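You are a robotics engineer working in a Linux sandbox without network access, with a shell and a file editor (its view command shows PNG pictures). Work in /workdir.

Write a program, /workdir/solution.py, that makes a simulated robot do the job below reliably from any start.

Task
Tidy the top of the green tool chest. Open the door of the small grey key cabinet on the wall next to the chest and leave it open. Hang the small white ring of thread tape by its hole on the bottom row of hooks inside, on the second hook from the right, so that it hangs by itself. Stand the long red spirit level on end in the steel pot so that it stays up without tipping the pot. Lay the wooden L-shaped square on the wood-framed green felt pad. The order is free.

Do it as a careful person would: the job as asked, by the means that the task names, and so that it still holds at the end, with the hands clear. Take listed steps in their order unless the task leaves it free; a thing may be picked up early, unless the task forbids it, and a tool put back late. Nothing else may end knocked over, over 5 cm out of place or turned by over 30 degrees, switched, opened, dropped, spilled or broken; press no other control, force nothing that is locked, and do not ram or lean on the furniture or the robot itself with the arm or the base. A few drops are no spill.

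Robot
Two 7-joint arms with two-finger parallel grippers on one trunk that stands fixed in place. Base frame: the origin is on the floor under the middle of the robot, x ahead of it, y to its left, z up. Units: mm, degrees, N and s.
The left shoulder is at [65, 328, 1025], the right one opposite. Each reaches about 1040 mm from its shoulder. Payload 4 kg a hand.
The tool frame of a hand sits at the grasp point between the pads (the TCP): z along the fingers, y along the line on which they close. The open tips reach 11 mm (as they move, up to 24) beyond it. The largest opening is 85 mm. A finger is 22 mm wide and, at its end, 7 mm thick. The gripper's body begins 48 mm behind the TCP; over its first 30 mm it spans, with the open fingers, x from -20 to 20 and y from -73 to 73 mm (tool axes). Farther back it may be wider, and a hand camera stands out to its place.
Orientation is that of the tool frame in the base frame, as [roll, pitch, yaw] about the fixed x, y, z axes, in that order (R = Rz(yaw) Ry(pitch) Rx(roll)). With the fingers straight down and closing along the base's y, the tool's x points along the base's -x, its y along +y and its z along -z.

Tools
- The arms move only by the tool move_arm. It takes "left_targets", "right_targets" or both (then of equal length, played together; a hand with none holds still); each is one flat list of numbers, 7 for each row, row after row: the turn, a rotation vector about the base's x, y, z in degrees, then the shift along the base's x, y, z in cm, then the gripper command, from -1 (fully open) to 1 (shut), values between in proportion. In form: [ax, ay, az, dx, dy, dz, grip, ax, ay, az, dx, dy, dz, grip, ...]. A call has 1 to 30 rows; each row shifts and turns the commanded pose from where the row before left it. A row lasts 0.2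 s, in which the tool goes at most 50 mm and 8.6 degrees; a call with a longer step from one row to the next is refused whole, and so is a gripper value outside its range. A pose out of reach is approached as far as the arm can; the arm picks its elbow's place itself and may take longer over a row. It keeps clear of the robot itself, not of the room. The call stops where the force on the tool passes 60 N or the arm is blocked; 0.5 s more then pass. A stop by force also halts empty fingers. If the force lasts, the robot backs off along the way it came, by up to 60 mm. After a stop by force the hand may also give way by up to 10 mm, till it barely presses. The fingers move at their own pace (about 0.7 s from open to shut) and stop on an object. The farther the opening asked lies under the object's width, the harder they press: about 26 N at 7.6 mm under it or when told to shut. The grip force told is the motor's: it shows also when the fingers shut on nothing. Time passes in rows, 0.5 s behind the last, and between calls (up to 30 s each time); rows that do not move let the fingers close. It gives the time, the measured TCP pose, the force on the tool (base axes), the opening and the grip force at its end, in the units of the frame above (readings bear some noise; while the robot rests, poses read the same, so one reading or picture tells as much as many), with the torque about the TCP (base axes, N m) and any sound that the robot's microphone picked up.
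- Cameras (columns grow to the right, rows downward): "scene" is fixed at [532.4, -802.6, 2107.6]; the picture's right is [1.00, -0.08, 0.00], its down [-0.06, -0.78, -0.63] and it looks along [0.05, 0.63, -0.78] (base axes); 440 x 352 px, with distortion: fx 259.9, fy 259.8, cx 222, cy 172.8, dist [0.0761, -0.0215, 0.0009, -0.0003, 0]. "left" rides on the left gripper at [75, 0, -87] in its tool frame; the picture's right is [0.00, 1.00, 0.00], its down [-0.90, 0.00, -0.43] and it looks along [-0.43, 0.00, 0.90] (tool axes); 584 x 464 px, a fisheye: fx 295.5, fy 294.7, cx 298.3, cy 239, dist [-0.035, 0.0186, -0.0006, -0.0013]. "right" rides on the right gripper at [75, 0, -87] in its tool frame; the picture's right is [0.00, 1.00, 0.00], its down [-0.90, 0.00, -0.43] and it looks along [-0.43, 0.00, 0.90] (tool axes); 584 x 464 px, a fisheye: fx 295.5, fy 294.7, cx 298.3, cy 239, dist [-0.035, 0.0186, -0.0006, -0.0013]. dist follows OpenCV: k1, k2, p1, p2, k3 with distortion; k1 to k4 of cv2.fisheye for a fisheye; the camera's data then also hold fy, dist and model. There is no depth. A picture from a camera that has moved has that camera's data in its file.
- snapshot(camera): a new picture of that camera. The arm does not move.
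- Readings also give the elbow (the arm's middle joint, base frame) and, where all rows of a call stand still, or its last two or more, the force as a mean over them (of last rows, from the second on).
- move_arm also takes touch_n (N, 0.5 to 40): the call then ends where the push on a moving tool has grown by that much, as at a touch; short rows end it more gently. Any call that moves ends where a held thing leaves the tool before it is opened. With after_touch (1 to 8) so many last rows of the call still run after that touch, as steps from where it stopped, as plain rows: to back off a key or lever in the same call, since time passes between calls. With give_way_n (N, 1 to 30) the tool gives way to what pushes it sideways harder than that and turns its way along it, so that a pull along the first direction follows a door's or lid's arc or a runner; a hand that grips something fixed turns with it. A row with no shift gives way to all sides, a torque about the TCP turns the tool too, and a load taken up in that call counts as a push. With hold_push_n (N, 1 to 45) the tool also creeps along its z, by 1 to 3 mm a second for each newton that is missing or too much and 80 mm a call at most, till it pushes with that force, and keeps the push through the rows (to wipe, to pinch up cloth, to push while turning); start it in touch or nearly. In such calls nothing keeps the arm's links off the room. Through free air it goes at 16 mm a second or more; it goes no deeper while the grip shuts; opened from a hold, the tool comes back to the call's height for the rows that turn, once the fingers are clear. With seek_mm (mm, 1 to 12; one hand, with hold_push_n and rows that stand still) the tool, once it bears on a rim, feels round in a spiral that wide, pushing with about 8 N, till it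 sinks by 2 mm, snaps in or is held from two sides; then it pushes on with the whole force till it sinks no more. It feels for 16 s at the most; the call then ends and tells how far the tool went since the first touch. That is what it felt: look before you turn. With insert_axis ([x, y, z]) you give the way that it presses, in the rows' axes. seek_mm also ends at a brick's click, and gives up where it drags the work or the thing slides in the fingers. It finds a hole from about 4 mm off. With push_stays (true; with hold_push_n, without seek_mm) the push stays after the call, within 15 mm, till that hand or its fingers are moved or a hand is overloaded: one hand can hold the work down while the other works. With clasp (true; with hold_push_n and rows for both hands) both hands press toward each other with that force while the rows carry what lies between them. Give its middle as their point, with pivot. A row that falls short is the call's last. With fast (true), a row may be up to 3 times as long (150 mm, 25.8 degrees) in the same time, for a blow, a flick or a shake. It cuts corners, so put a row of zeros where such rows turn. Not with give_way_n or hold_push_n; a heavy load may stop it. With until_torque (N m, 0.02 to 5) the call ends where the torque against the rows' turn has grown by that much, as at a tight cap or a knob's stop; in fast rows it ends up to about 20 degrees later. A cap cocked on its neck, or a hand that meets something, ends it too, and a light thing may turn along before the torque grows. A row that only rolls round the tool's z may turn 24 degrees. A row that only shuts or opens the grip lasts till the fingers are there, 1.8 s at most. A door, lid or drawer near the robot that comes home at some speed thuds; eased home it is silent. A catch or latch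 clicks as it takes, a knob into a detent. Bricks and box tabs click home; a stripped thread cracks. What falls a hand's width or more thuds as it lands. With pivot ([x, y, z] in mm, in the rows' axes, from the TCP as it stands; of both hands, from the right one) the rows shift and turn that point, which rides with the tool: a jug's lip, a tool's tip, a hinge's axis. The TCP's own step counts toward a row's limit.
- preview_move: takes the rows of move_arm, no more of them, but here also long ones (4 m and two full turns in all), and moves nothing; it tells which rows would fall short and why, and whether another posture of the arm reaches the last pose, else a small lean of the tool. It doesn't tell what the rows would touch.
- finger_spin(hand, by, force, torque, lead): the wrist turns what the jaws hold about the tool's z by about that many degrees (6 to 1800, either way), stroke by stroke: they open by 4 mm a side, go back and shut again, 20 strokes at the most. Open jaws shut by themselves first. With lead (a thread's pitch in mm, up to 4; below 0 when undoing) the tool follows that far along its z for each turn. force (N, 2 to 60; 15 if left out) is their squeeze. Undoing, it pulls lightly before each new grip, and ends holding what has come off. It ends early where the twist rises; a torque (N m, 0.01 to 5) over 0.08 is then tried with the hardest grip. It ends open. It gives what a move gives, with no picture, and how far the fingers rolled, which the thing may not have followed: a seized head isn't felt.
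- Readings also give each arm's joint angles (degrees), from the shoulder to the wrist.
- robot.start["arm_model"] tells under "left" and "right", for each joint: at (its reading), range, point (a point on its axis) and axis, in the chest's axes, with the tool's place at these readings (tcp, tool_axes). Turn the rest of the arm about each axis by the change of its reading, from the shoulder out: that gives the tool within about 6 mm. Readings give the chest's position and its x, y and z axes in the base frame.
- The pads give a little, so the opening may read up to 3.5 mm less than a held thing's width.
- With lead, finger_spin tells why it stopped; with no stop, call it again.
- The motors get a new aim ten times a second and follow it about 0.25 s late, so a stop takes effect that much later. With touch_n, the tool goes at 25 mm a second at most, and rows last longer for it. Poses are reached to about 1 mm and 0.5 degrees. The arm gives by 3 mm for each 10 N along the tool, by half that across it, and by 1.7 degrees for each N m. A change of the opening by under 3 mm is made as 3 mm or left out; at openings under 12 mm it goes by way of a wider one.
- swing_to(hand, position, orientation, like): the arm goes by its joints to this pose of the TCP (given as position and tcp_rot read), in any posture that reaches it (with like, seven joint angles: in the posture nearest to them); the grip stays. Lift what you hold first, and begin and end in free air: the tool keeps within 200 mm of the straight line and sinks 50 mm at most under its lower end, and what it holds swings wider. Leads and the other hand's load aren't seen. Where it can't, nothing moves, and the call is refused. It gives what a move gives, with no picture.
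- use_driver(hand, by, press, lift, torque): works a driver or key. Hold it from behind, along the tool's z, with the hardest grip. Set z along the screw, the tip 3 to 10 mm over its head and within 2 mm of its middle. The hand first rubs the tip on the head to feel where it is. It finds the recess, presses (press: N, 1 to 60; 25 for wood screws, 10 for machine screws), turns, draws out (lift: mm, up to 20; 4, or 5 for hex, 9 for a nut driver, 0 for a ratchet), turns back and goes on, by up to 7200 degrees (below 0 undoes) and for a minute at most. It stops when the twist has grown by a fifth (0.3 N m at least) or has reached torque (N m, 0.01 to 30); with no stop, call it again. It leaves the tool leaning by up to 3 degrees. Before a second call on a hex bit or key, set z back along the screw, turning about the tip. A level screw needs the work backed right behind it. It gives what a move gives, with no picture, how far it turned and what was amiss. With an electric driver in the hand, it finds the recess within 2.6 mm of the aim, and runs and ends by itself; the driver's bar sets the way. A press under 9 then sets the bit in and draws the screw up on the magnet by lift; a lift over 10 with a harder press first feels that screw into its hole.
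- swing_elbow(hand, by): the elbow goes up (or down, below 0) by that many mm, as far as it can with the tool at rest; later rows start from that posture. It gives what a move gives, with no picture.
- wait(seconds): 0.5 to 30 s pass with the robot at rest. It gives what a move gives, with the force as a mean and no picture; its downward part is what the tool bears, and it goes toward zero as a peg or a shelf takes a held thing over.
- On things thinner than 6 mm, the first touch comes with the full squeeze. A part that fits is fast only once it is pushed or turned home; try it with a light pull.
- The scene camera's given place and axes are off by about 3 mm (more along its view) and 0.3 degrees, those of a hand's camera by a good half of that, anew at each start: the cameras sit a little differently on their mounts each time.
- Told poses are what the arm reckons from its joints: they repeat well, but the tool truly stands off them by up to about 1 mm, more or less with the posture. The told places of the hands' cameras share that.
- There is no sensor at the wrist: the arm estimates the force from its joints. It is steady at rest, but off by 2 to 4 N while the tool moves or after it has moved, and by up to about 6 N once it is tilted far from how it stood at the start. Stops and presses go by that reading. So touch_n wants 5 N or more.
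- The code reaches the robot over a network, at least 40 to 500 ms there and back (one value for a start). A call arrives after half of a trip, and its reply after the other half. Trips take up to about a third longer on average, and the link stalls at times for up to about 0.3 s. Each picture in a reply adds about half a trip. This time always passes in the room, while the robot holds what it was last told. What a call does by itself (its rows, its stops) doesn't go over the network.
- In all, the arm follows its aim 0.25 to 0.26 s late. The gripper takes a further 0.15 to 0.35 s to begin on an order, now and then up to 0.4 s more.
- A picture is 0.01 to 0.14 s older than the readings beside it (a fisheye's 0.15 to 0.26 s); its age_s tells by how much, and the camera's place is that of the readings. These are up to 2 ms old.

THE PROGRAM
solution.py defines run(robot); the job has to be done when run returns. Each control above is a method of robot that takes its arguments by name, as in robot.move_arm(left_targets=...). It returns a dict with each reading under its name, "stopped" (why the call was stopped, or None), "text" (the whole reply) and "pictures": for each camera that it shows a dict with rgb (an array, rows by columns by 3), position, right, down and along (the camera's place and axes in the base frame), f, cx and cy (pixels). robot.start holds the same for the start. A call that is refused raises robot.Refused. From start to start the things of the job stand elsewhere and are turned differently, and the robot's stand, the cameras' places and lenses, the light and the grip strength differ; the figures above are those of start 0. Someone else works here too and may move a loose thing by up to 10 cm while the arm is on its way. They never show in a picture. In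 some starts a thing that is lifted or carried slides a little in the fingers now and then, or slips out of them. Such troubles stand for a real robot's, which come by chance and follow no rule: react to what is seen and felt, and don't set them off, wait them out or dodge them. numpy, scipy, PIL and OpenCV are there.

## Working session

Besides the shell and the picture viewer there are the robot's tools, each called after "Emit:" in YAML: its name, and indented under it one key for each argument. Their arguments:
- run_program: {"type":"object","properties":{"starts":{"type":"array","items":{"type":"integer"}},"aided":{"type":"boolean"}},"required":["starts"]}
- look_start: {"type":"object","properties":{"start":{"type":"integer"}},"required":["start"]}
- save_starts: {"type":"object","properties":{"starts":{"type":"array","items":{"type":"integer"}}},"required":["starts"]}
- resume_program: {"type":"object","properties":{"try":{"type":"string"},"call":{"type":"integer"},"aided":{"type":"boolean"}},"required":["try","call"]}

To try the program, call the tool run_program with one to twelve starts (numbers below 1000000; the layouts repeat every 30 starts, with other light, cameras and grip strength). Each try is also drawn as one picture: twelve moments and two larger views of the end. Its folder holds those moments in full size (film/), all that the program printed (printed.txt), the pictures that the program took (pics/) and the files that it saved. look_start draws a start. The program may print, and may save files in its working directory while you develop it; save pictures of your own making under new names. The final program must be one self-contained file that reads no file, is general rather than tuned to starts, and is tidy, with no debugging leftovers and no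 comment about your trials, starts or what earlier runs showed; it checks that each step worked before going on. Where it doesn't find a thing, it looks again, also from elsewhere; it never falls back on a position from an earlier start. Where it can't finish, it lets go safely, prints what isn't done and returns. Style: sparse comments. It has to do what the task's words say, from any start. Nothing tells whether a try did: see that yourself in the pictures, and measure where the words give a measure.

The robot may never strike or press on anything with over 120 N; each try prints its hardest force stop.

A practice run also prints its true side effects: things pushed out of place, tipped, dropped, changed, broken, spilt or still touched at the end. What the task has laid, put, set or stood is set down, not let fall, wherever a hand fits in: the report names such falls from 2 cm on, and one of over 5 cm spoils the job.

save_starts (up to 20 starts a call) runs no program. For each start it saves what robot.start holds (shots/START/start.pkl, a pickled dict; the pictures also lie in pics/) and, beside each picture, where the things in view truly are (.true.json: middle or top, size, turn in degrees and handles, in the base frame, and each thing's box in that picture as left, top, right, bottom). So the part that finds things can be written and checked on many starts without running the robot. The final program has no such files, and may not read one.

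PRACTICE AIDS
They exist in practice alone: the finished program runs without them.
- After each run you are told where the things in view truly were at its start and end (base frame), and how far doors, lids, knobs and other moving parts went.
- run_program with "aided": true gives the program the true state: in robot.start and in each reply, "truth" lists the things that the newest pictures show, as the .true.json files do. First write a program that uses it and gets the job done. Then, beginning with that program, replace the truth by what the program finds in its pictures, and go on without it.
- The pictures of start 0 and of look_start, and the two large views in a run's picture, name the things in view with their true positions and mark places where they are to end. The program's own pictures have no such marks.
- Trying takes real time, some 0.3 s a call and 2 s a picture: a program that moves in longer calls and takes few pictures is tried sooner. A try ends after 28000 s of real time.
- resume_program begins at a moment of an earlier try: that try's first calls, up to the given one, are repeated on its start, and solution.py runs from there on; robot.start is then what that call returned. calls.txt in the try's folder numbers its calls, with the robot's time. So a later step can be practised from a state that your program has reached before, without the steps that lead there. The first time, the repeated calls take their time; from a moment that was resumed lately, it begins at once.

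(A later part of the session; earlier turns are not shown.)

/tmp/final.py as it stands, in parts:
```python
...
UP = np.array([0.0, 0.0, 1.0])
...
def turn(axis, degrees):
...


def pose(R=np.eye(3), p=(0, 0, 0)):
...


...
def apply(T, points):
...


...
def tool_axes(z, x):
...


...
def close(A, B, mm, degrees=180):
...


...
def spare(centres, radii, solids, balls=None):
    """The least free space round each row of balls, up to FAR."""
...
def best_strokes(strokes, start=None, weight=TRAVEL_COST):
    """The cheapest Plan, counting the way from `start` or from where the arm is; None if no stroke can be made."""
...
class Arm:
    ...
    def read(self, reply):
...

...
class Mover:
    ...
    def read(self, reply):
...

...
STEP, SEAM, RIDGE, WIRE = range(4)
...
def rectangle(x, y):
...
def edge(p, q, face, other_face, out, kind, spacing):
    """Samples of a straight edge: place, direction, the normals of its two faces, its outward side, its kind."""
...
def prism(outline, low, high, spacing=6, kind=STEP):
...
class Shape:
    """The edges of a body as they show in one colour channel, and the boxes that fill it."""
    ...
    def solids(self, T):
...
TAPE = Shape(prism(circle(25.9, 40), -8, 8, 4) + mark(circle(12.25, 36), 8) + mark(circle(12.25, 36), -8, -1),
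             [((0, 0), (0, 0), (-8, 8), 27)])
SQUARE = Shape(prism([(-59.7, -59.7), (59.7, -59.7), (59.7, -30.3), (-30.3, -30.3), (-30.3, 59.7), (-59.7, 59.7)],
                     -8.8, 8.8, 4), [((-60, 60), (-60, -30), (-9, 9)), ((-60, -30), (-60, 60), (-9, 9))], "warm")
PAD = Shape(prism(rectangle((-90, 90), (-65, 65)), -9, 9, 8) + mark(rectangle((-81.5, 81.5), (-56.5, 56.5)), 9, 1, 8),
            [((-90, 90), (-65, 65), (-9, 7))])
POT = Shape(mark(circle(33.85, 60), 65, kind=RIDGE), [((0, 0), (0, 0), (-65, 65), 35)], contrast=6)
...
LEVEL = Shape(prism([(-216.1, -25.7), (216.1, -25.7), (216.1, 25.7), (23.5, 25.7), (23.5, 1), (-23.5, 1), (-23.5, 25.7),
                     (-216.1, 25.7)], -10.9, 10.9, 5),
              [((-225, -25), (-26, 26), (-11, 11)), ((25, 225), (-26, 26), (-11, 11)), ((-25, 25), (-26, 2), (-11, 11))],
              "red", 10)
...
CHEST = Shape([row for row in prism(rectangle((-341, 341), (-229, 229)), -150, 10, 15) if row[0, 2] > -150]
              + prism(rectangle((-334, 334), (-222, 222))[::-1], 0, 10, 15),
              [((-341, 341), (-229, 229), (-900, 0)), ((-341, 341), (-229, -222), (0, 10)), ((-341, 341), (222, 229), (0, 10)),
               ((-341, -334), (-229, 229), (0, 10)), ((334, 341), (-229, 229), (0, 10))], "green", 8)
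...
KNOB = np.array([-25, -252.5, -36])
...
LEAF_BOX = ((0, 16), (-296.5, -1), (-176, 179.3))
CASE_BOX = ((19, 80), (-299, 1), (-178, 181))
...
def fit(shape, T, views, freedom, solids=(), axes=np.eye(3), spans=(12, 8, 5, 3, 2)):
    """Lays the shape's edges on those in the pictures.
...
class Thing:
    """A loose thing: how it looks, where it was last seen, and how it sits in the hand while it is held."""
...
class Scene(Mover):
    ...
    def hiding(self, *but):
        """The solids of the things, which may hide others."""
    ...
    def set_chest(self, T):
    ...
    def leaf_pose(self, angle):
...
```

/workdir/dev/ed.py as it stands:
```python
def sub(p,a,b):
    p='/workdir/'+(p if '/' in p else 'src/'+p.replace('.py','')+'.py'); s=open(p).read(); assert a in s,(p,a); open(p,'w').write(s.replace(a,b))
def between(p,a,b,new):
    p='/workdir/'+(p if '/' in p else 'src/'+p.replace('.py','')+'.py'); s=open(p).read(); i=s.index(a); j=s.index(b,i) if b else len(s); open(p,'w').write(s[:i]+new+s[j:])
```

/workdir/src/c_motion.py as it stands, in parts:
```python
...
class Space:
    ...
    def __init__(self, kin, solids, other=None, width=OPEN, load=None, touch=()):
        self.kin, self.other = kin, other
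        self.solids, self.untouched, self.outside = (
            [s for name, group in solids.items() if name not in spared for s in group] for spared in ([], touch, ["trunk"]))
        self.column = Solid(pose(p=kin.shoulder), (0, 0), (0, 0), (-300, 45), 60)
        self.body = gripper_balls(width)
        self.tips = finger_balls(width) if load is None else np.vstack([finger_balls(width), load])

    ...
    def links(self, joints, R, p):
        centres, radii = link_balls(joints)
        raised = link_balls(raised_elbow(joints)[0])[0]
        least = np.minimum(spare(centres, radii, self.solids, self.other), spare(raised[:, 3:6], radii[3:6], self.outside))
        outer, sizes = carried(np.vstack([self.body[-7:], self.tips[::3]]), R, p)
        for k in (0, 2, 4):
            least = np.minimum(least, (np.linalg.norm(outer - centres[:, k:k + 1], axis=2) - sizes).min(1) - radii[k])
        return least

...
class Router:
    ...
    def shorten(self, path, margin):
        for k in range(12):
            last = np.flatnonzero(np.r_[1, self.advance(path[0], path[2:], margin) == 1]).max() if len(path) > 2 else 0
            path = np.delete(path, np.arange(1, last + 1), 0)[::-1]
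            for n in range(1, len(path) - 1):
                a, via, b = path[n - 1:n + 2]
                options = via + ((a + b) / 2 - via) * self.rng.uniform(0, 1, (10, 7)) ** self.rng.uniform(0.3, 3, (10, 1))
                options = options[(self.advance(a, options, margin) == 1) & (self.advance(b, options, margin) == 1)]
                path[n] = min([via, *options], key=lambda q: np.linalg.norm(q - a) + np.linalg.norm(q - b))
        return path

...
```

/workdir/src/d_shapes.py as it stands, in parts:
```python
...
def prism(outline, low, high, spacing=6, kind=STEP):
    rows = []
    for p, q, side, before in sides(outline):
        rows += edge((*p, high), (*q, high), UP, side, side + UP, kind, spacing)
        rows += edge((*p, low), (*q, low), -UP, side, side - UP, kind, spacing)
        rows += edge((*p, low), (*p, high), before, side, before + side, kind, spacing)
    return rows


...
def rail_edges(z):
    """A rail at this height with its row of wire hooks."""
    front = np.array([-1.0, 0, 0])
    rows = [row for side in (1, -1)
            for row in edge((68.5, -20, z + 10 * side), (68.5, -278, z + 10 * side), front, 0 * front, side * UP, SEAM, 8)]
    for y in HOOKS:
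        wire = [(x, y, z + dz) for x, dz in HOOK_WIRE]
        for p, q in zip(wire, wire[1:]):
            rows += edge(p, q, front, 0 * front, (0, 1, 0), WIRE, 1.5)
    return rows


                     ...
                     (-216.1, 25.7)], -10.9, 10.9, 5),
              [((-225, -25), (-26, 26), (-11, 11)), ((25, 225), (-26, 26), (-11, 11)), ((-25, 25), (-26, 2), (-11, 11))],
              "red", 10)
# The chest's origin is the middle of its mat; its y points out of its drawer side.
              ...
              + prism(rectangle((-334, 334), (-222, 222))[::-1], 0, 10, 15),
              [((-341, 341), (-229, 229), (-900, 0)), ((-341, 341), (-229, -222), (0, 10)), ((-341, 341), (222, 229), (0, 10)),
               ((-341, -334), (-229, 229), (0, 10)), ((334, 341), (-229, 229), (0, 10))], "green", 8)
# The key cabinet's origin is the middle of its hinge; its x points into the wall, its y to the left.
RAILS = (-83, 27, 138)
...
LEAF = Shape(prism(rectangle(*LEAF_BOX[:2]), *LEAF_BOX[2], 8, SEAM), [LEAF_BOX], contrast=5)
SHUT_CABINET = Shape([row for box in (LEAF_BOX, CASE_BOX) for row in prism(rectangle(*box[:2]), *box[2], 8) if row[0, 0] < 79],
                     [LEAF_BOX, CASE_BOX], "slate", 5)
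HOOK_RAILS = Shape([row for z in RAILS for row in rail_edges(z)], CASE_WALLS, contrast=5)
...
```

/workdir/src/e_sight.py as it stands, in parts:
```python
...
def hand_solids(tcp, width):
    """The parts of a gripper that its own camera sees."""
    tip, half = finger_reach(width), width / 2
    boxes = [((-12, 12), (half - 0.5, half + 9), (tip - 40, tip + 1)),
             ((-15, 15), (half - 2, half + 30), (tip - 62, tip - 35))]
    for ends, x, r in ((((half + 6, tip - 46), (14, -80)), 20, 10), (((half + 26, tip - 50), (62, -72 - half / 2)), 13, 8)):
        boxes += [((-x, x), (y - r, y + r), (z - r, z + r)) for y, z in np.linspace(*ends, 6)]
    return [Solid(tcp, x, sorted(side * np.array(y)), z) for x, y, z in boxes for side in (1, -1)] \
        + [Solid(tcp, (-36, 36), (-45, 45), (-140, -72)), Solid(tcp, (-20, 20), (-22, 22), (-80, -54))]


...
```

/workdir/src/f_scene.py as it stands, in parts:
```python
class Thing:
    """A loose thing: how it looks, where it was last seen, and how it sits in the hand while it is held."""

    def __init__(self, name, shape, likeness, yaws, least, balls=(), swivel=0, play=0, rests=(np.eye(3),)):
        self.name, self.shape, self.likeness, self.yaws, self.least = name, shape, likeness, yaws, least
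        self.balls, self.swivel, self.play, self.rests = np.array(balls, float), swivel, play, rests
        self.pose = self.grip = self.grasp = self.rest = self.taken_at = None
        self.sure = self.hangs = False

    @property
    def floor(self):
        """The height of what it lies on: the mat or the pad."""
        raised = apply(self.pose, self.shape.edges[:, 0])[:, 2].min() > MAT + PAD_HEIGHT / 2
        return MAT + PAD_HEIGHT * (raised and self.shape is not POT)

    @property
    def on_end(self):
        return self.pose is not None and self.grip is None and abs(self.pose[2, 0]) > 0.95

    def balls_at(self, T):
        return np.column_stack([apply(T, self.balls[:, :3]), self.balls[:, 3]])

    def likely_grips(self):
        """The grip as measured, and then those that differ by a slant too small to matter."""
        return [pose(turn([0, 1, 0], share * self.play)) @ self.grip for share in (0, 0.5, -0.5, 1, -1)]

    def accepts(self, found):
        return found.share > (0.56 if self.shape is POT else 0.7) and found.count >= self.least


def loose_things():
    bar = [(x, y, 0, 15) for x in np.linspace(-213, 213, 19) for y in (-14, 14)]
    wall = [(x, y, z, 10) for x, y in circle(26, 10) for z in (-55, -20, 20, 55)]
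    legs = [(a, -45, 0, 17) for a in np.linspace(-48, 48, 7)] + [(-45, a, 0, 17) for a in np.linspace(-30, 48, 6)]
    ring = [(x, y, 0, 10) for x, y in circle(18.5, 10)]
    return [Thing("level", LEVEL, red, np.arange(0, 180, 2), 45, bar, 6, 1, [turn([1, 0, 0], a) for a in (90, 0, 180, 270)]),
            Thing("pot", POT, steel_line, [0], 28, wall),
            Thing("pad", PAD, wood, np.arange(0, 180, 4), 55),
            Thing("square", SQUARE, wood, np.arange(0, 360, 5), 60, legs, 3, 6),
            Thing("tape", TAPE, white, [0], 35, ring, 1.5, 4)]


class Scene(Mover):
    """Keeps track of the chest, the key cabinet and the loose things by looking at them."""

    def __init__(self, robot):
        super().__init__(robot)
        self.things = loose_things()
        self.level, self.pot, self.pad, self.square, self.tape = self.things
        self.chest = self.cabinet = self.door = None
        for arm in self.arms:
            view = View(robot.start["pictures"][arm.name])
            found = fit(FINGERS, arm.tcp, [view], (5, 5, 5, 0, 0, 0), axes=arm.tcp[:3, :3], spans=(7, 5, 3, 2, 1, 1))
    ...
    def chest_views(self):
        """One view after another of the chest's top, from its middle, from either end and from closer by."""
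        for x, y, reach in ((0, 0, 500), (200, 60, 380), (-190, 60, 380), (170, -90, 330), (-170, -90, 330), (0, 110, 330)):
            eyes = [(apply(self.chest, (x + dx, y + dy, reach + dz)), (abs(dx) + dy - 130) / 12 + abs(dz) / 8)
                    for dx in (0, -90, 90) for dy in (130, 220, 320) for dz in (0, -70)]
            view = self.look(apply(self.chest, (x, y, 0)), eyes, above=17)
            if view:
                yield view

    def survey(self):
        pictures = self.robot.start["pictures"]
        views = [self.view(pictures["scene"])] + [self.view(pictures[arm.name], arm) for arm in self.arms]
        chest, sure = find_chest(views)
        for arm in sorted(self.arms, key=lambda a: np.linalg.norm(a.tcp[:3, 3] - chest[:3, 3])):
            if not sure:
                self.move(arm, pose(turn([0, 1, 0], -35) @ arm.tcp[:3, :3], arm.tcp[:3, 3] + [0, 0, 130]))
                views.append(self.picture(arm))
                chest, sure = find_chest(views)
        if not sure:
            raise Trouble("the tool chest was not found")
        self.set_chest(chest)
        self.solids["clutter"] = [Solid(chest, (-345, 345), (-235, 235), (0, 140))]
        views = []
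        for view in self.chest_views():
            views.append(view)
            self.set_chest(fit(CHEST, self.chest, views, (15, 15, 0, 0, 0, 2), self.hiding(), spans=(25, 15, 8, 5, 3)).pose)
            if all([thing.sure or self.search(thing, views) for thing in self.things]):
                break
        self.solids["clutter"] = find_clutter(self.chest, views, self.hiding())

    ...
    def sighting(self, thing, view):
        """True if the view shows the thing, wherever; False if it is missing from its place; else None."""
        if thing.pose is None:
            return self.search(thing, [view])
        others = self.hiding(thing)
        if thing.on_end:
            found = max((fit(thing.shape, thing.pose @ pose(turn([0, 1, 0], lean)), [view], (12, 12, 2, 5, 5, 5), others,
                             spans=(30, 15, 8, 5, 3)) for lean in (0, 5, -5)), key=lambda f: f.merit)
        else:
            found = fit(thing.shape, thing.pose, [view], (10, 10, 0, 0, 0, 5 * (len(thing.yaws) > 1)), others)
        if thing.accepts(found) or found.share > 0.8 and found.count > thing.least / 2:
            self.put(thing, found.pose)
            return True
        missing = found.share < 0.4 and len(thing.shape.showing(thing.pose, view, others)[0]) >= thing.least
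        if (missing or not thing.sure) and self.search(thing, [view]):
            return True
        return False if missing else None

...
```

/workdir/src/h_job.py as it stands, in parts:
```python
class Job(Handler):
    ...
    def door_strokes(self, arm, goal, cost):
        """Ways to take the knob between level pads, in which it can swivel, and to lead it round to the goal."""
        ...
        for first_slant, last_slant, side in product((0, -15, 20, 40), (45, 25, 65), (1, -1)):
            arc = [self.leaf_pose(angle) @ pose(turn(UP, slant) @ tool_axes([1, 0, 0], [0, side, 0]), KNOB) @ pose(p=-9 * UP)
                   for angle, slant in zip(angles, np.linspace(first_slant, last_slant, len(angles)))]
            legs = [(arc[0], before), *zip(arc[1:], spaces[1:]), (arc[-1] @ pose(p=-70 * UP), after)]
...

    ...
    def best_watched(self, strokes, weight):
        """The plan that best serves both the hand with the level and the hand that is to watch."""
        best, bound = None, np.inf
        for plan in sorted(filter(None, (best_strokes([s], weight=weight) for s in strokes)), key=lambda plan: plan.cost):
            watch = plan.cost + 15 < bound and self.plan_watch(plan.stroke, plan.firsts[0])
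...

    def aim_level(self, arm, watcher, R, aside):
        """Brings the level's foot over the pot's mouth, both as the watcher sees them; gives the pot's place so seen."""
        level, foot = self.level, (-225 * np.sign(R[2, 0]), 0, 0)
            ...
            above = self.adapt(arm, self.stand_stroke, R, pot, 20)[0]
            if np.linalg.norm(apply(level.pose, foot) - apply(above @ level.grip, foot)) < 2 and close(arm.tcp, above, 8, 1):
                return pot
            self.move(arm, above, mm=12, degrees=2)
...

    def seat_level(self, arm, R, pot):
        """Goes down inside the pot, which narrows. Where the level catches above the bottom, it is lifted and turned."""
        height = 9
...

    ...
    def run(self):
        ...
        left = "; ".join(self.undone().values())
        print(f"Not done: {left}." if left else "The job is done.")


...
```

```bash
cd /workdir && export OMP_NUM_THREADS=1 OPENBLAS_NUM_THREADS=1 && python3 - <<'E'
exec(open('dev/ed.py').read())
sub('c_motion','''            [s for name, group in solids.items() if name not in spared for s in group] for spared in ([], touch, ["trunk"]))''',
'''            [solid for name, group in solids.items() if name not in spared for solid in group]
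            for spared in ([], touch, ["trunk"]))''')
sub('c_motion','''        least = np.minimum(spare(centres, radii, self.solids, self.other), spare(raised[:, 3:6], radii[3:6], self.outside))''',
'''        least = np.minimum(spare(centres, radii, self.solids, self.other),
                           spare(raised[:, 3:6], radii[3:6], self.outside))''')
sub('c_motion','''                options = via + ((a + b) / 2 - via) * self.rng.uniform(0, 1, (10, 7)) ** self.rng.uniform(0.3, 3, (10, 1))
''','''                shares = self.rng.uniform(0, 1, (10, 7)) ** self.rng.uniform(0.3, 3, (10, 1))
                options = via + ((a + b) / 2 - via) * shares
''')
sub('c_motion','''        for k in range(12):
            last =''','''        for _ in range(12):
            last =''')
sub('d_shapes','''    rows = [row for side in (1, -1)
            for row in edge((68.5, -20, z + 10 * side), (68.5, -278, z + 10 * side), front, 0 * front, side * UP, SEAM, 8)]
''','''    rows = []
    for side in (1, -1):
        rows += edge((68.5, -20, z + 10 * side), (68.5, -278, z + 10 * side), front, 0 * front, side * UP, SEAM, 8)
''')
sub('d_shapes','''              [((-225, -25), (-26, 26), (-11, 11)), ((25, 225), (-26, 26), (-11, 11)), ((-25, 25), (-26, 2), (-11, 11))],
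              "red", 10)''','''              [((-225, -25), (-26, 26), (-11, 11)), ((25, 225), (-26, 26), (-11, 11)),
               ((-25, 25), (-26, 2), (-11, 11))], "red", 10)''')
sub('d_shapes','''              [((-341, 341), (-229, 229), (-900, 0)), ((-341, 341), (-229, -222), (0, 10)), ((-341, 341), (222, 229), (0, 10)),
''','''              [((-341, 341), (-229, 229), (-900, 0)),
               ((-341, 341), (-229, -222), (0, 10)), ((-341, 341), (222, 229), (0, 10)),
''')
sub('d_shapes','''SHUT_CABINET = Shape([row for box in (LEAF_BOX, CASE_BOX) for row in prism(rectangle(*box[:2]), *box[2], 8) if row[0, 0] < 79],
                     [LEAF_BOX, CASE_BOX], "slate", 5)''','''SHUT_CABINET = Shape([row for x, y, z in (LEAF_BOX, CASE_BOX) for row in prism(rectangle(x, y), *z, 8)
                      if row[0, 0] < 79], [LEAF_BOX, CASE_BOX], "slate", 5)''')
sub('e_sight','''    for ends, x, r in ((((half + 6, tip - 46), (14, -80)), 20, 10), (((half + 26, tip - 50), (62, -72 - half / 2)), 13, 8)):
        boxes += [((-x, x), (y - r, y + r), (z - r, z + r)) for y, z in np.linspace(*ends, 6)]''',
'''    knuckles = [((half + 6, tip - 46), (14, -80), 20, 10), ((half + 26, tip - 50), (62, -72 - half / 2), 13, 8)]
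    for front, back, x, r in knuckles:
        boxes += [((-x, x), (y - r, y + r), (z - r, z + r)) for y, z in np.linspace(front, back, 6)]''')
sub('f_scene','''    """A loose thing: how it looks, where it was last seen, and how it sits in the hand while it is held."""
''','''    """A loose thing: how it looks, where it was last seen, and how it sits in the hand while it is held.

    A fit needs `least` edge samples. The thing may `swivel` between the pads; a slant within `play` does not matter.
    """
''')
between('f_scene','''    return [Thing("level"''','''

class Scene''','''    faces = [turn([1, 0, 0], angle) for angle in (90, 0, 180, 270)]
    return [Thing("level", LEVEL, red, np.arange(0, 180, 2), least=45, balls=bar, swivel=6, play=1, rests=faces),
            Thing("pot", POT, steel_line, [0], least=28, balls=wall),
            Thing("pad", PAD, wood, np.arange(0, 180, 4), least=55),
            Thing("square", SQUARE, wood, np.arange(0, 360, 5), least=60, balls=legs, swivel=3, play=6),
            Thing("tape", TAPE, white, [0], least=35, balls=ring, swivel=1.5, play=4)]
''')
sub('f_scene','''        for x, y, reach in ((0, 0, 500), (200, 60, 380), (-190, 60, 380), (170, -90, 330), (-170, -90, 330), (0, 110, 330)):''',
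'''        for x, y, reach in ((0, 0, 500), (200, 60, 380), (-190, 60, 380),
                            (170, -90, 330), (-170, -90, 330), (0, 110, 330)):''')
sub('f_scene','''            self.set_chest(fit(CHEST, self.chest, views, (15, 15, 0, 0, 0, 2), self.hiding(), spans=(25, 15, 8, 5, 3)).pose)
''','''            found = fit(CHEST, self.chest, views, (15, 15, 0, 0, 0, 2), self.hiding(), spans=(25, 15, 8, 5, 3))
            self.set_chest(found.pose)
''')
sub('f_scene','''            found = max((fit(thing.shape, thing.pose @ pose(turn([0, 1, 0], lean)), [view], (12, 12, 2, 5, 5, 5), others,
                             spans=(30, 15, 8, 5, 3)) for lean in (0, 5, -5)), key=lambda f: f.merit)''',
'''            found = max((fit(thing.shape, thing.pose @ pose(turn([0, 1, 0], lean)), [view], (12, 12, 2, 5, 5, 5),
                             others, spans=(30, 15, 8, 5, 3)) for lean in (0, 5, -5)), key=lambda f: f.merit)''')
sub('h_job','''            arc = [self.leaf_pose(angle) @ pose(turn(UP, slant) @ tool_axes([1, 0, 0], [0, side, 0]), KNOB) @ pose(p=-9 * UP)
''','''            facing = tool_axes([1, 0, 0], [0, side, 0])
            arc = [self.leaf_pose(angle) @ pose(turn(UP, slant) @ facing, KNOB) @ pose(p=-9 * UP)
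''')
sub('h_job','''        best, bound = None, np.inf
        for plan in sorted(filter(None, (best_strokes([s], weight=weight) for s in strokes)), key=lambda plan: plan.cost):''',
'''        plans = [best_strokes([stroke], weight=weight) for stroke in strokes]
        best, bound = None, np.inf
        for plan in sorted(filter(None, plans), key=lambda plan: plan.cost):''')
sub('h_job','''both as the watcher sees them; gives the pot's place so seen."""''','''both as the watcher sees them; gives the pot's place."""''')
sub('h_job','''            if np.linalg.norm(apply(level.pose, foot) - apply(above @ level.grip, foot)) < 2 and close(arm.tcp, above, 8, 1):
''','''            off = np.linalg.norm(apply(level.pose, foot) - apply(above @ level.grip, foot))
            if off < 2 and close(arm.tcp, above, 8, 1):
''')
sub('h_job','''Where the level catches above the bottom, it is lifted and turned."""''','''A level that catches above the bottom is lifted and turned."""''')
E
awk 'length>120{print FILENAME":"FNR": "$0}' src/*.py; cat dev/build.sh; sleep 420; cat /tmp/a.txt /tmp/b.txt | grep -c "job is done"; cat /tmp/a.txt /tmp/b.txt | grep -v "^ " | grep -v "job is done"
```

```text
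#!/bin/bash
# build.sh [extra files]: src + extras -> solution.py
cd /workdir; cat src/*.py "$@" > solution.py; python3 -c "import solution" && wc -l solution.py
12
```

```bash
cd /workdir && for i in $(seq 56); do pgrep -f dev/mock.py >/dev/null || break; sleep 10; done; cat /tmp/a.txt /tmp/b.txt | grep -c "job is done"; cat /tmp/a.txt /tmp/b.txt | grep -v "^ " | grep -v "job is done"; cat /tmp/a.txt /tmp/b.txt | paste - - | sed 's/The job is done.//; s/.*\(^[0-9]*\)/\1/; s/look:[lr][0-9]* //g; s/P[lr] //g; s/| calls.*//; s/[ \t][ \t]*/ /g' | cut -c1-190
```

```text
28
0 pull:r64 POT38 seiz:r43 tape[t35 l0] seiz:r8 carr:r31 square[t45 l0] seiz:r25 carr:r69 hy60 level[t14 l0] seiz:r11 carr:r15 stan:l35 tw1111 
1 pull:l55 POT38 seiz:l51 tape[t42 l0] seiz:l9 carr:l30 square[t45 l0] seiz:r65 carr:r34 hy61 level[t14 l0] seiz:r14 carr:r22 stan:l28 tw1111 
2 pull:l56 POT38 seiz:l48 tape[t42 l0] seiz:l18 carr:l30 square[t45 l0] seiz:r51 carr:r125 hy77 level[t14 l0] seiz:r11 carr:r22 stan:l29 tw1111 
3 pull:r64 POT38 seiz:r43 tape[t42 l0] seiz:r22 carr:r32 square[t55 l0] seiz:r39 carr:r55 hy53 level[t14 l0] seiz:r13 carr:r13 stan:l37 tw1111 
4 pull:r53 POT38 seiz:r38 tape[t28 l0] seiz:r8 carr:r29 square[t35 l0] seiz:r27 carr:r25 hy59 level[t0 l0] seiz:r7 carr:r20 stan:l29 tw1111 
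5 pull:r64 tape[t42 l0] seiz:r32 carr:r32 square[t45 l0] seiz:r28 carr:r23 hy59 level[t14 l0] seiz:r13 carr:r13 stan:l39 tw1111 
6 pull:r31 POT38 seiz:r38 tape[t10 l0] seiz:r17 carr:r34 square[t35 l0] seiz:r22 carr:r20 hy53 level[t0 l0] seiz:r9 carr:r18 stan:l32 tw0111 
7 pull:l25 tape[t35 l0] seiz:l19 carr:l29 square[t-35 l0] seiz:l32 carr:l19 hy59 level[t0 l-6] seiz:l23 carr:l40 stan:r32 tw0110 
8 pull:l74 POT80 seiz:l50 tape[t42 l0] seiz:l10 carr:l32 POT65 seiz:l49 square[t45 l0] seiz:r39 carr:r29 hy59 level[t14 l0] seiz:r12 carr:r15 stan:l31 tw1111 
9 pull:r64 POT38 seiz:r39 tape[t42 l0] seiz:r34 carr:r34 square[t45 l0] seiz:r24 carr:r32 hy53 level[t14 l0] seiz:r12 carr:r17 stan:l38 tw1111 
10 pull:l55 POT38 seiz:l51 tape[t42 l0] seiz:l9 carr:l30 square[t45 l0] seiz:r53 carr:r19 hy53 level[t14 l0] seiz:r11 carr:r20 stan:l29 tw1111 
11 pull:l55 tape[t42 l0] seiz:l19 carr:l29 square[t55 l0] seiz:r42 carr:r26 hy60 level[t14 l0] seiz:r11 carr:r55 stan:l23 tw0111 
12 pull:l56 tape[t42 l0] seiz:l13 carr:l31 square[t55 l0] seiz:r55 carr:r24 hy60 level[t-14 l0] seiz:r17 carr:r46 stan:l23 tw0111 
13 pull:l74 POT38 seiz:l47 tape[t42 l0] seiz:l24 carr:l32 square[t45 l0] seiz:r37 carr:r23 hy59 level[t14 l0] seiz:r14 carr:r13 stan:l30 tw1111 
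14 pull:l75 POT38 seiz:l49 tape[t42 l0] seiz:l11 carr:l32 square[t55 l0] seiz:r50 carr:r22 hy53 level[t14 l0] seiz:r16 carr:r16 stan:l31 tw1111 
15 pull:r64 POT38 seiz:r44 tape[t35 l0] seiz:r6 carr:r31 POT66 seiz:r40 square[t45 l0] seiz:r26 carr:r23 hy59 level[t14 l0] seiz:r12 carr:r16 stan:l31 tw1111 
16 pull:r64 tape[t42 l0] seiz:r18 carr:r30 POT38 seiz:r41 square[t45 l0] seiz:r22 carr:r27 hy59 level[t14 l0] seiz:r15 carr:r21 stan:l32 tw1111 
17 pull:r64 POT38 seiz:r43 tape[t42 l0] seiz:r10 carr:r31 square[t55 l0] seiz:r38 carr:r24 hy59 level[t14 l0] seiz:r13 carr:r18 stan:l38 tw1111 
18 pull:r64 tape[t35 l0] seiz:r16 carr:r30 POT38 seiz:r41 square[t45 l0] seiz:r42 carr:r46 hy59 level[t14 l6] seiz:r27 carr:r21 stan:l37 tw1111 
19 pull:l29 tape[t35 l0] seiz:l11 carr:l31 square[t55 l0] seiz:l22 carr:l20 hy60 level[t0 l-18] seiz:l69 carr:l44 stan:r37 tw1111 
20 pull:l75 POT38 seiz:l47 tape[t42 l0] seiz:l18 carr:l32 square[t45 l0] seiz:r80 carr:r45 hy61 level[t14 l0] seiz:r11 carr:r27 stan:l23 tw1111 
21 pull:l75 POT80 seiz:l48 tape[t42 l0] seiz:l14 carr:l32 POT65 seiz:l49 square[t45 l0] seiz:r45 carr:r46 hy60 level[t14 l0] seiz:r11 carr:r22 stan:l25 tw1111 
22 pull:l27 POT38 seiz:l43 tape[t35 l0] seiz:l12 carr:l33 square[t55 l0] seiz:r40 carr:r19 hy59 level[t14 l0] seiz:r16 carr:r22 stan:l22 tw1111 
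23 pull:r53 POT38 seiz:r40 tape[t35 l0] seiz:r25 carr:r38 square[t35 l0] seiz:r28 carr:r24 hy60 level[t0 l0] seiz:r6 carr:r16 stan:l29 tw1111 
24 pull:r64 tape[t35 l0] seiz:r16 carr:r30 square[t55 l0] seiz:r44 carr:r50 hy60 level[t14 l0] seiz:r12 carr:r26 stan:l37 tw1111 
25 pull:l74 POT38 seiz:l49 tape[t42 l0] seiz:l14 carr:l32 POT73 seiz:l48 square[t45 l0] seiz:r38 carr:r24 hy59 level[t14 l0] seiz:r12 carr:r13 stan:l25 tw1111 
26 pull:l55 POT38 seiz:l51 tape[t42 l0] seiz:l9 carr:l30 POT76 seiz:l47 square[t55 l0] seiz:r36 carr:r76 hy69 level[t-14 l0] seiz:r15 carr:r15 stan:l33 tw1111 
27 pull:r31 tape[t28 l0] seiz:r18 carr:r30 square[t35 l0] seiz:r44 carr:r23 hy60 level[t14 l0] seiz:r11 carr:r36 stan:l36 tw1111 
```

```bash
cd /workdir && for i in $(seq 20); do pgrep -f dev/mock.py >/dev/null || break; sleep 10; done; tail -4 /tmp/b.txt | cut -c1-60; dev/build.sh && grep -nE "pickle|open\(|truth|_log" solution.py
```

```text
28 The job is done.
     look:r30 look:r12 Pl pull:r64 look:r15 POT38 seiz:r43 t
29 The job is done.
     Pr look:l29 look:l11 pull:l27 look:l14 tape[t48 l0] sei
1870 solution.py
```

Emit:
run_program:
  starts: [122,127,139,147,128,120]

```text
start 122: the program ran to its end; ended at 415 s after 177 calls; force stops 0; side effects: none; picture: runs/031_start122/film.png
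truly, at the start (base frame, mm): key cabinet door middle [791.0, 337.0, 1480.0], turned to 0.0 degrees (shut 0.0, open 105.0); thread tape middle [863.0, 0.0, 968.0], turned 45.0 degrees; spirit level middle [718.0, -286.0, 986.0], turned 45.0 degrees; stick pot middle [788.0, -79.0, 1025.0], turned -64.0 degrees; clamping square middle [668.0, -177.0, 969.0], turned 159.0 degrees; felted display panel middle [1001.0, -137.0, 969.0], turned -134.0 degrees; top left locker door middle [196.0, -550.0, 1357.0], turned to 0.0 degrees (shut 0.0, open 105.0)
truly, at the end (base frame, mm): key cabinet door middle [563.0, 343.0, 1480.0], turned to 99.0 degrees (shut 0.0, open 105.0); thread tape middle [858.0, 331.0, 1373.0], turned 133.0 degrees; bottom fourth key hook top [862.0, 335.0, 1378.0], turned -45.0 degrees; spirit level middle [757.0, -96.0, 1189.0], turned -29.0 degrees; stick pot middle [757.0, -95.0, 1025.0], turned -64.0 degrees; clamping square middle [991.0, -146.0, 987.0], turned -155.0 degrees; felted display panel middle [1001.0, -137.0, 969.0], turned -135.0 degrees; hammer middle [799.0, -417.0, 976.0], turned 45.0 degrees; top tool cabinet drawer middle [729.0, -163.0, 872.0], slid to 0.0 (shut 0.0, open 375.0); second tool cabinet drawer middle [729.0, -163.0, 779.0], slid to 0.0 (shut 0.0, open 375.0)
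truly, parts that move: key cabinet door turns from 0 (shut) to 105 (open) degrees: 0 at the start, 0 to 99 on the way, 99 at the end; top left locker door turns from 0 (shut) to 105 (open) degrees: 0 at the start, 0 to 0 on the way, 0 at the end; first aid cabinet door turns from 0 (shut) to 105 (open) degrees: 0 at the start, 0 to 0 on the way, 0 at the end; top tool cabinet drawer slides from 0 (shut) to 375 (open) mm: 0 at the start, 0 to 0 on the way, 0 at the end; second tool cabinet drawer slides from 0 (shut) to 375 (open) mm: 0 at the start, 0 to 0 on the way, 0 at the end; third tool cabinet drawer slides from 0 (shut) to 375 (open) mm: 0 at the start, 0 to 0 on the way, 0 at the end
hang_tape: the tape has moved
hang_tape: the tape has to be taken another way
The job is done.

start 127: the program ran to its end; ended at 350 s after 140 calls; force stops 0; side effects: none; picture: runs/031_start127/film.png
truly, at the start (base frame, mm): key cabinet door middle [321.0, 798.0, 1480.0], turned to 0.0 degrees (shut 0.0, open 105.0); thread tape middle [610.0, 610.0, 968.0], turned 90.0 degrees; spirit level middle [710.0, 305.0, 986.0], turned 90.0 degrees; stick pot middle [632.0, 467.0, 1025.0], turned -176.0 degrees; clamping square middle [586.0, 339.0, 969.0], turned -69.0 degrees; felted display panel middle [831.0, 623.0, 969.0], turned 70.0 degrees; top left locker door middle [528.0, -251.0, 1357.0], turned to 0.0 degrees (shut 0.0, open 105.0); top left locker thumb turn middle [519.0, -348.0, 1440.0], turned to 90.0 degrees (shut 0.0, open 90.0); top middle locker door middle [528.0, -551.0, 1357.0], turned to 0.0 degrees (shut 0.0, open 105.0); top tool cabinet drawer middle [631.0, 400.0, 872.0], slid to 0.0 (shut 0.0, open 375.0); second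 tool cabinet drawer middle [631.0, 400.0, 779.0], slid to 0.0 (shut 0.0, open 375.0)
truly, at the end (base frame, mm): key cabinet door middle [160.0, 640.0, 1480.0], turned to 97.2 degrees (shut 0.0, open 105.0); thread tape middle [372.0, 843.0, 1373.0], turned 176.0 degrees; bottom fourth key hook top [372.0, 846.0, 1378.0], turned 0.0 degrees; spirit level middle [632.0, 469.0, 1189.0], turned 110.0 degrees; stick pot middle [633.0, 468.0, 1025.0], turned -176.0 degrees; clamping square middle [855.0, 615.0, 987.0], turned -50.0 degrees; felted display panel middle [831.0, 623.0, 969.0], turned 70.0 degrees; top tool cabinet drawer middle [631.0, 400.0, 872.0], slid to 0.0 (shut 0.0, open 375.0); hammer middle [860.0, 270.0, 976.0], turned 90.0 degrees; second tool cabinet drawer middle [631.0, 400.0, 779.0], slid to 0.0 (shut 0.0, open 375.0)
truly, parts that move: key cabinet door turns from 0 (shut) to 105 (open) degrees: 0 at the start, 0 to 97.4 on the way, 97.2 at the end; top left locker door turns from 0 (shut) to 105 (open) degrees: 0 at the start, 0 to 0 on the way, 0 at the end; top left locker thumb turn turns from 0 (shut) to 90 (open) degrees: 90 at the start, 90 to 90 on the way, 90 at the end; top middle locker door turns from 0 (shut) to 105 (open) degrees: 0 at the start, 0 to 0 on the way, 0 at the end; top tool cabinet drawer slides from 0 (shut) to 375 (open) mm: 0 at the start, 0 to 0 on the way, 0 at the end; second tool cabinet drawer slides from 0 (shut) to 375 (open) mm: 0 at the start, 0 to 0 on the way, 0 at the end; first aid cabinet door turns from 0 (shut) to 105 (open) degrees: 0 at the start, 0 to 0 on the way, 0 at the end; third tool cabinet drawer slides from 0 (shut) to 375 (open) mm: 0 at the start, 0 to 0 on the way, 0 at the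 end
hang_tape: the tape slipped out of the fingers
The job is done.

start 139: the program ran to its end; ended at 284 s after 135 calls; force stops 0; side effects: none; picture: runs/031_start139/film.png
truly, at the start (base frame, mm): key cabinet door middle [421.0, 798.0, 1480.0], turned to 0.0 degrees (shut 0.0, open 105.0); thread tape middle [710.0, 610.0, 968.0], turned 90.0 degrees; spirit level middle [810.0, 305.0, 986.0], turned 90.0 degrees; stick pot middle [685.0, 397.0, 1025.0], turned -116.0 degrees; clamping square middle [693.0, 239.0, 969.0], turned 89.0 degrees; felted display panel middle [943.0, 618.0, 969.0], turned -77.0 degrees; top left locker door middle [628.0, -251.0, 1357.0], turned to 0.0 degrees (shut 0.0, open 105.0); top left locker thumb turn middle [619.0, -348.0, 1440.0], turned to 90.0 degrees (shut 0.0, open 90.0); top middle locker door middle [628.0, -551.0, 1357.0], turned to 0.0 degrees (shut 0.0, open 105.0); top tool cabinet drawer middle [731.0, 400.0, 872.0], slid to 0.0 (shut 0.0, open 375.0)
truly, at the end (base frame, mm): key cabinet door middle [259.0, 640.0, 1480.0], turned to 97.7 degrees (shut 0.0, open 105.0); thread tape middle [472.0, 843.0, 1372.0], turned 170.0 degrees; bottom fourth key hook top [472.0, 846.0, 1378.0], turned 0.0 degrees; spirit level middle [685.0, 396.0, 1189.0], turned 52.0 degrees; stick pot middle [685.0, 397.0, 1025.0], turned -124.0 degrees; clamping square middle [944.0, 618.0, 987.0], turned 102.0 degrees; felted display panel middle [943.0, 618.0, 969.0], turned -77.0 degrees; top tool cabinet drawer middle [731.0, 400.0, 872.0], slid to 0.0 (shut 0.0, open 375.0); hammer middle [960.0, 270.0, 976.0], turned 90.0 degrees; second tool cabinet drawer middle [731.0, 400.0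, 779.0], slid to 0.0 (shut 0.0, open 375.0)
truly, parts that move: key cabinet door turns from 0 (shut) to 105 (open) degrees: 0 at the start, 0 to 97.9 on the way, 97.7 at the end; top left locker door turns from 0 (shut) to 105 (open) degrees: 0 at the start, 0 to 0 on the way, 0 at the end; top left locker thumb turn turns from 0 (shut) to 90 (open) degrees: 90 at the start, 90 to 90 on the way, 90 at the end; top middle locker door turns from 0 (shut) to 105 (open) degrees: 0 at the start, 0 to 0 on the way, 0 at the end; top tool cabinet drawer slides from 0 (shut) to 375 (open) mm: 0 at the start, 0 to 0 on the way, 0 at the end; first aid cabinet door turns from 0 (shut) to 105 (open) degrees: 0 at the start, 0 to 0 on the way, 0 at the end; second tool cabinet drawer slides from 0 (shut) to 375 (open) mm: 0 at the start, 0 to 0 on the way, 0 at the end; third tool cabinet drawer slides from 0 (shut) to 375 (open) mm: 0 at the start, 0 to 0 on the way, 0 at the end
The job is done.

start 147: the program ran to its end; ended at 309 s after 133 calls; force stops 0; side effects: none; picture: runs/031_start147/film.png
truly, at the start (base frame, mm): key cabinet door middle [848.0, -371.0, 1480.0], turned to 0.0 degrees (shut 0.0, open 105.0); thread tape middle [660.0, -660.0, 968.0], turned 0.0 degrees; spirit level middle [355.0, -760.0, 986.0], turned 0.0 degrees; stick pot middle [396.0, -629.0, 1025.0], turned 1.0 degrees; clamping square middle [252.0, -623.0, 969.0], turned -88.0 degrees; felted display panel middle [680.0, -790.0, 969.0], turned 0.0 degrees; back room door middle [458.0, 697.0, 1028.0], turned to 93.0 degrees (shut 0.0, open 100.0); top tool cabinet drawer middle [450.0, -681.0, 872.0], slid to 0.0 (shut 0.0, open 375.0)
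truly, at the end (base frame, mm): key cabinet door middle [691.0, -206.0, 1480.0], turned to 98.9 degrees (shut 0.0, open 105.0); thread tape middle [892.0, -421.0, 1373.0], turned 76.0 degrees; bottom fourth key hook top [896.0, -422.0, 1378.0], turned -90.0 degrees; spirit level middle [395.0, -631.0, 1189.0], turned -110.0 degrees; stick pot middle [395.0, -631.0, 1025.0], turned 1.0 degrees; clamping square middle [682.0, -789.0, 987.0], turned 180.0 degrees; felted display panel middle [680.0, -790.0, 969.0], turned 0.0 degrees; top tool cabinet drawer middle [450.0, -681.0, 872.0], slid to 0.0 (shut 0.0, open 375.0); second tool cabinet drawer middle [450.0, -681.0, 779.0], slid to 0.0 (shut 0.0, open 375.0); hammer middle [320.0, -910.0, 976.0], turned 0.0 degrees
truly, parts that move: key cabinet door turns from 0 (shut) to 105 (open) degrees: 0 at the start, 0 to 99 on the way, 98.9 at the end; back room door turns from 0 (shut) to 100 (open) degrees: 93 at the start, 93 to 93 on the way, 93 at the end; top tool cabinet drawer slides from 0 (shut) to 375 (open) mm: 0 at the start, 0 to 0 on the way, 0 at the end; first aid cabinet door turns from 0 (shut) to 105 (open) degrees: 0 at the start, 0 to 0 on the way, 0 at the end; second tool cabinet drawer slides from 0 (shut) to 375 (open) mm: 0 at the start, 0 to 0 on the way, 0 at the end; third tool cabinet drawer slides from 0 (shut) to 375 (open) mm: 0 at the start, 0 to 0 on the way, 0 at the end; fourth tool cabinet drawer slides from 0 (shut) to 375 (open) mm: 0 at the start, 0 to 0 on the way, 0 at the end
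The job is done.

start 128: the program ran to its end; ended at 426 s after 189 calls; force stops 0; side effects: none; picture: runs/031_start128/film.png
truly, at the start (base frame, mm): key cabinet door middle [791.0, 267.0, 1480.0], turned to 0.0 degrees (shut 0.0, open 105.0); thread tape middle [863.0, -71.0, 968.0], turned 45.0 degrees; spirit level middle [718.0, -357.0, 986.0], turned 45.0 degrees; stick pot middle [760.0, -93.0, 1025.0], turned -60.0 degrees; clamping square middle [612.0, -285.0, 969.0], turned 34.0 degrees; felted display panel middle [969.0, -148.0, 969.0], turned 45.0 degrees; top left locker door middle [196.0, -621.0, 1357.0], turned to 0.0 degrees (shut 0.0, open 105.0); first aid cabinet door middle [416.0, 557.0, 1480.0], turned to 0.0 degrees (shut 0.0, open 105.0)
truly, at the end (base frame, mm): key cabinet door middle [564.0, 271.0, 1480.0], turned to 98.1 degrees (shut 0.0, open 105.0); thread tape middle [858.0, 262.0, 1373.0], turned 132.0 degrees; bottom fourth key hook top [862.0, 264.0, 1378.0], turned -45.0 degrees; spirit level middle [754.0, -100.0, 1189.0], turned -133.0 degrees; stick pot middle [753.0, -99.0, 1025.0], turned -52.0 degrees; clamping square middle [952.0, -132.0, 987.0], turned 105.0 degrees; felted display panel middle [969.0, -148.0, 969.0], turned 45.0 degrees; top tool cabinet drawer middle [729.0, -234.0, 872.0], slid to 0.0 (shut 0.0, open 375.0); hammer middle [799.0, -488.0, 976.0], turned 45.0 degrees; second tool cabinet drawer middle [729.0, -234.0, 779.0], slid to 0.0 (shut 0.0, open 375.0)
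truly, parts that move: key cabinet door turns from 0 (shut) to 105 (open) degrees: 0 at the start, 0 to 98.2 on the way, 98.1 at the end; top left locker door turns from 0 (shut) to 105 (open) degrees: 0 at the start, 0 to 0 on the way, 0 at the end; first aid cabinet door turns from 0 (shut) to 105 (open) degrees: 0 at the start, 0 to 0 on the way, 0 at the end; top tool cabinet drawer slides from 0 (shut) to 375 (open) mm: 0 at the start, 0 to 0 on the way, 0 at the end; second tool cabinet drawer slides from 0 (shut) to 375 (open) mm: 0 at the start, 0 to 0 on the way, 0 at the end; third tool cabinet drawer slides from 0 (shut) to 375 (open) mm: 0 at the start, 0 to 0 on the way, 0 at the end; fourth tool cabinet drawer slides from 0 (shut) to 375 (open) mm: 0 at the start, 0 to 0 on the way, 0 at the end
The job is done.

start 120: the program ran to its end; ended at 427 s after 165 calls; force stops 0; side effects: none; picture: runs/031_start120/film.png
truly, at the start (base frame, mm): key cabinet door middle [791.0, 196.0, 1480.0], turned to 0.0 degrees (shut 0.0, open 105.0); thread tape middle [863.0, -141.0, 968.0], turned 45.0 degrees; spirit level middle [718.0, -428.0, 986.0], turned 45.0 degrees; stick pot middle [750.0, -190.0, 1025.0], turned 99.0 degrees; clamping square middle [610.0, -379.0, 969.0], turned 170.0 degrees; felted display panel middle [969.0, -219.0, 969.0], turned 45.0 degrees; first aid cabinet door middle [416.0, 486.0, 1480.0], turned to 0.0 degrees (shut 0.0, open 105.0); top tool cabinet drawer middle [729.0, -305.0, 872.0], slid to 0.0 (shut 0.0, open 375.0)
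truly, at the end (base frame, mm): key cabinet door middle [584.0, 181.0, 1480.0], turned to 87.5 degrees (shut 0.0, open 105.0); thread tape middle [860.0, 191.0, 1372.0], turned 135.0 degrees; bottom fourth key hook top [862.0, 193.0, 1378.0], turned -45.0 degrees; spirit level middle [717.0, -205.0, 1189.0], turned 105.0 degrees; stick pot middle [717.0, -206.0, 1025.0], turned 100.0 degrees; clamping square middle [949.0, -236.0, 987.0], turned -135.0 degrees; felted display panel middle [969.0, -219.0, 969.0], turned 45.0 degrees; top tool cabinet drawer middle [729.0, -305.0, 872.0], slid to 0.0 (shut 0.0, open 375.0); hammer middle [799.0, -559.0, 976.0], turned 45.0 degrees; second tool cabinet drawer middle [729.0, -305.0, 779.0], slid to 0.0 (shut 0.0, open 375.0)
truly, parts that move: key cabinet door turns from 0 (shut) to 105 (open) degrees: 0 at the start, 0 to 87.5 on the way, 87.5 at the end; first aid cabinet door turns from 0 (shut) to 105 (open) degrees: 0 at the start, 0 to 0 on the way, 0 at the end; top tool cabinet drawer slides from 0 (shut) to 375 (open) mm: 0 at the start, 0 to 0 on the way, 0 at the end; top left locker door turns from 0 (shut) to 105 (open) degrees: 0 at the start, 0 to 0 on the way, 0 at the end; second tool cabinet drawer slides from 0 (shut) to 375 (open) mm: 0 at the start, 0 to 0 on the way, 0 at the end; third tool cabinet drawer slides from 0 (shut) to 375 (open) mm: 0 at the start, 0 to 0 on the way, 0 at the end; fourth tool cabinet drawer slides from 0 (shut) to 375 (open) mm: 0 at the start, 0 to 0 on the way, 0 at the end
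lay_square: the square slipped out of the fingers
The job is done.
```

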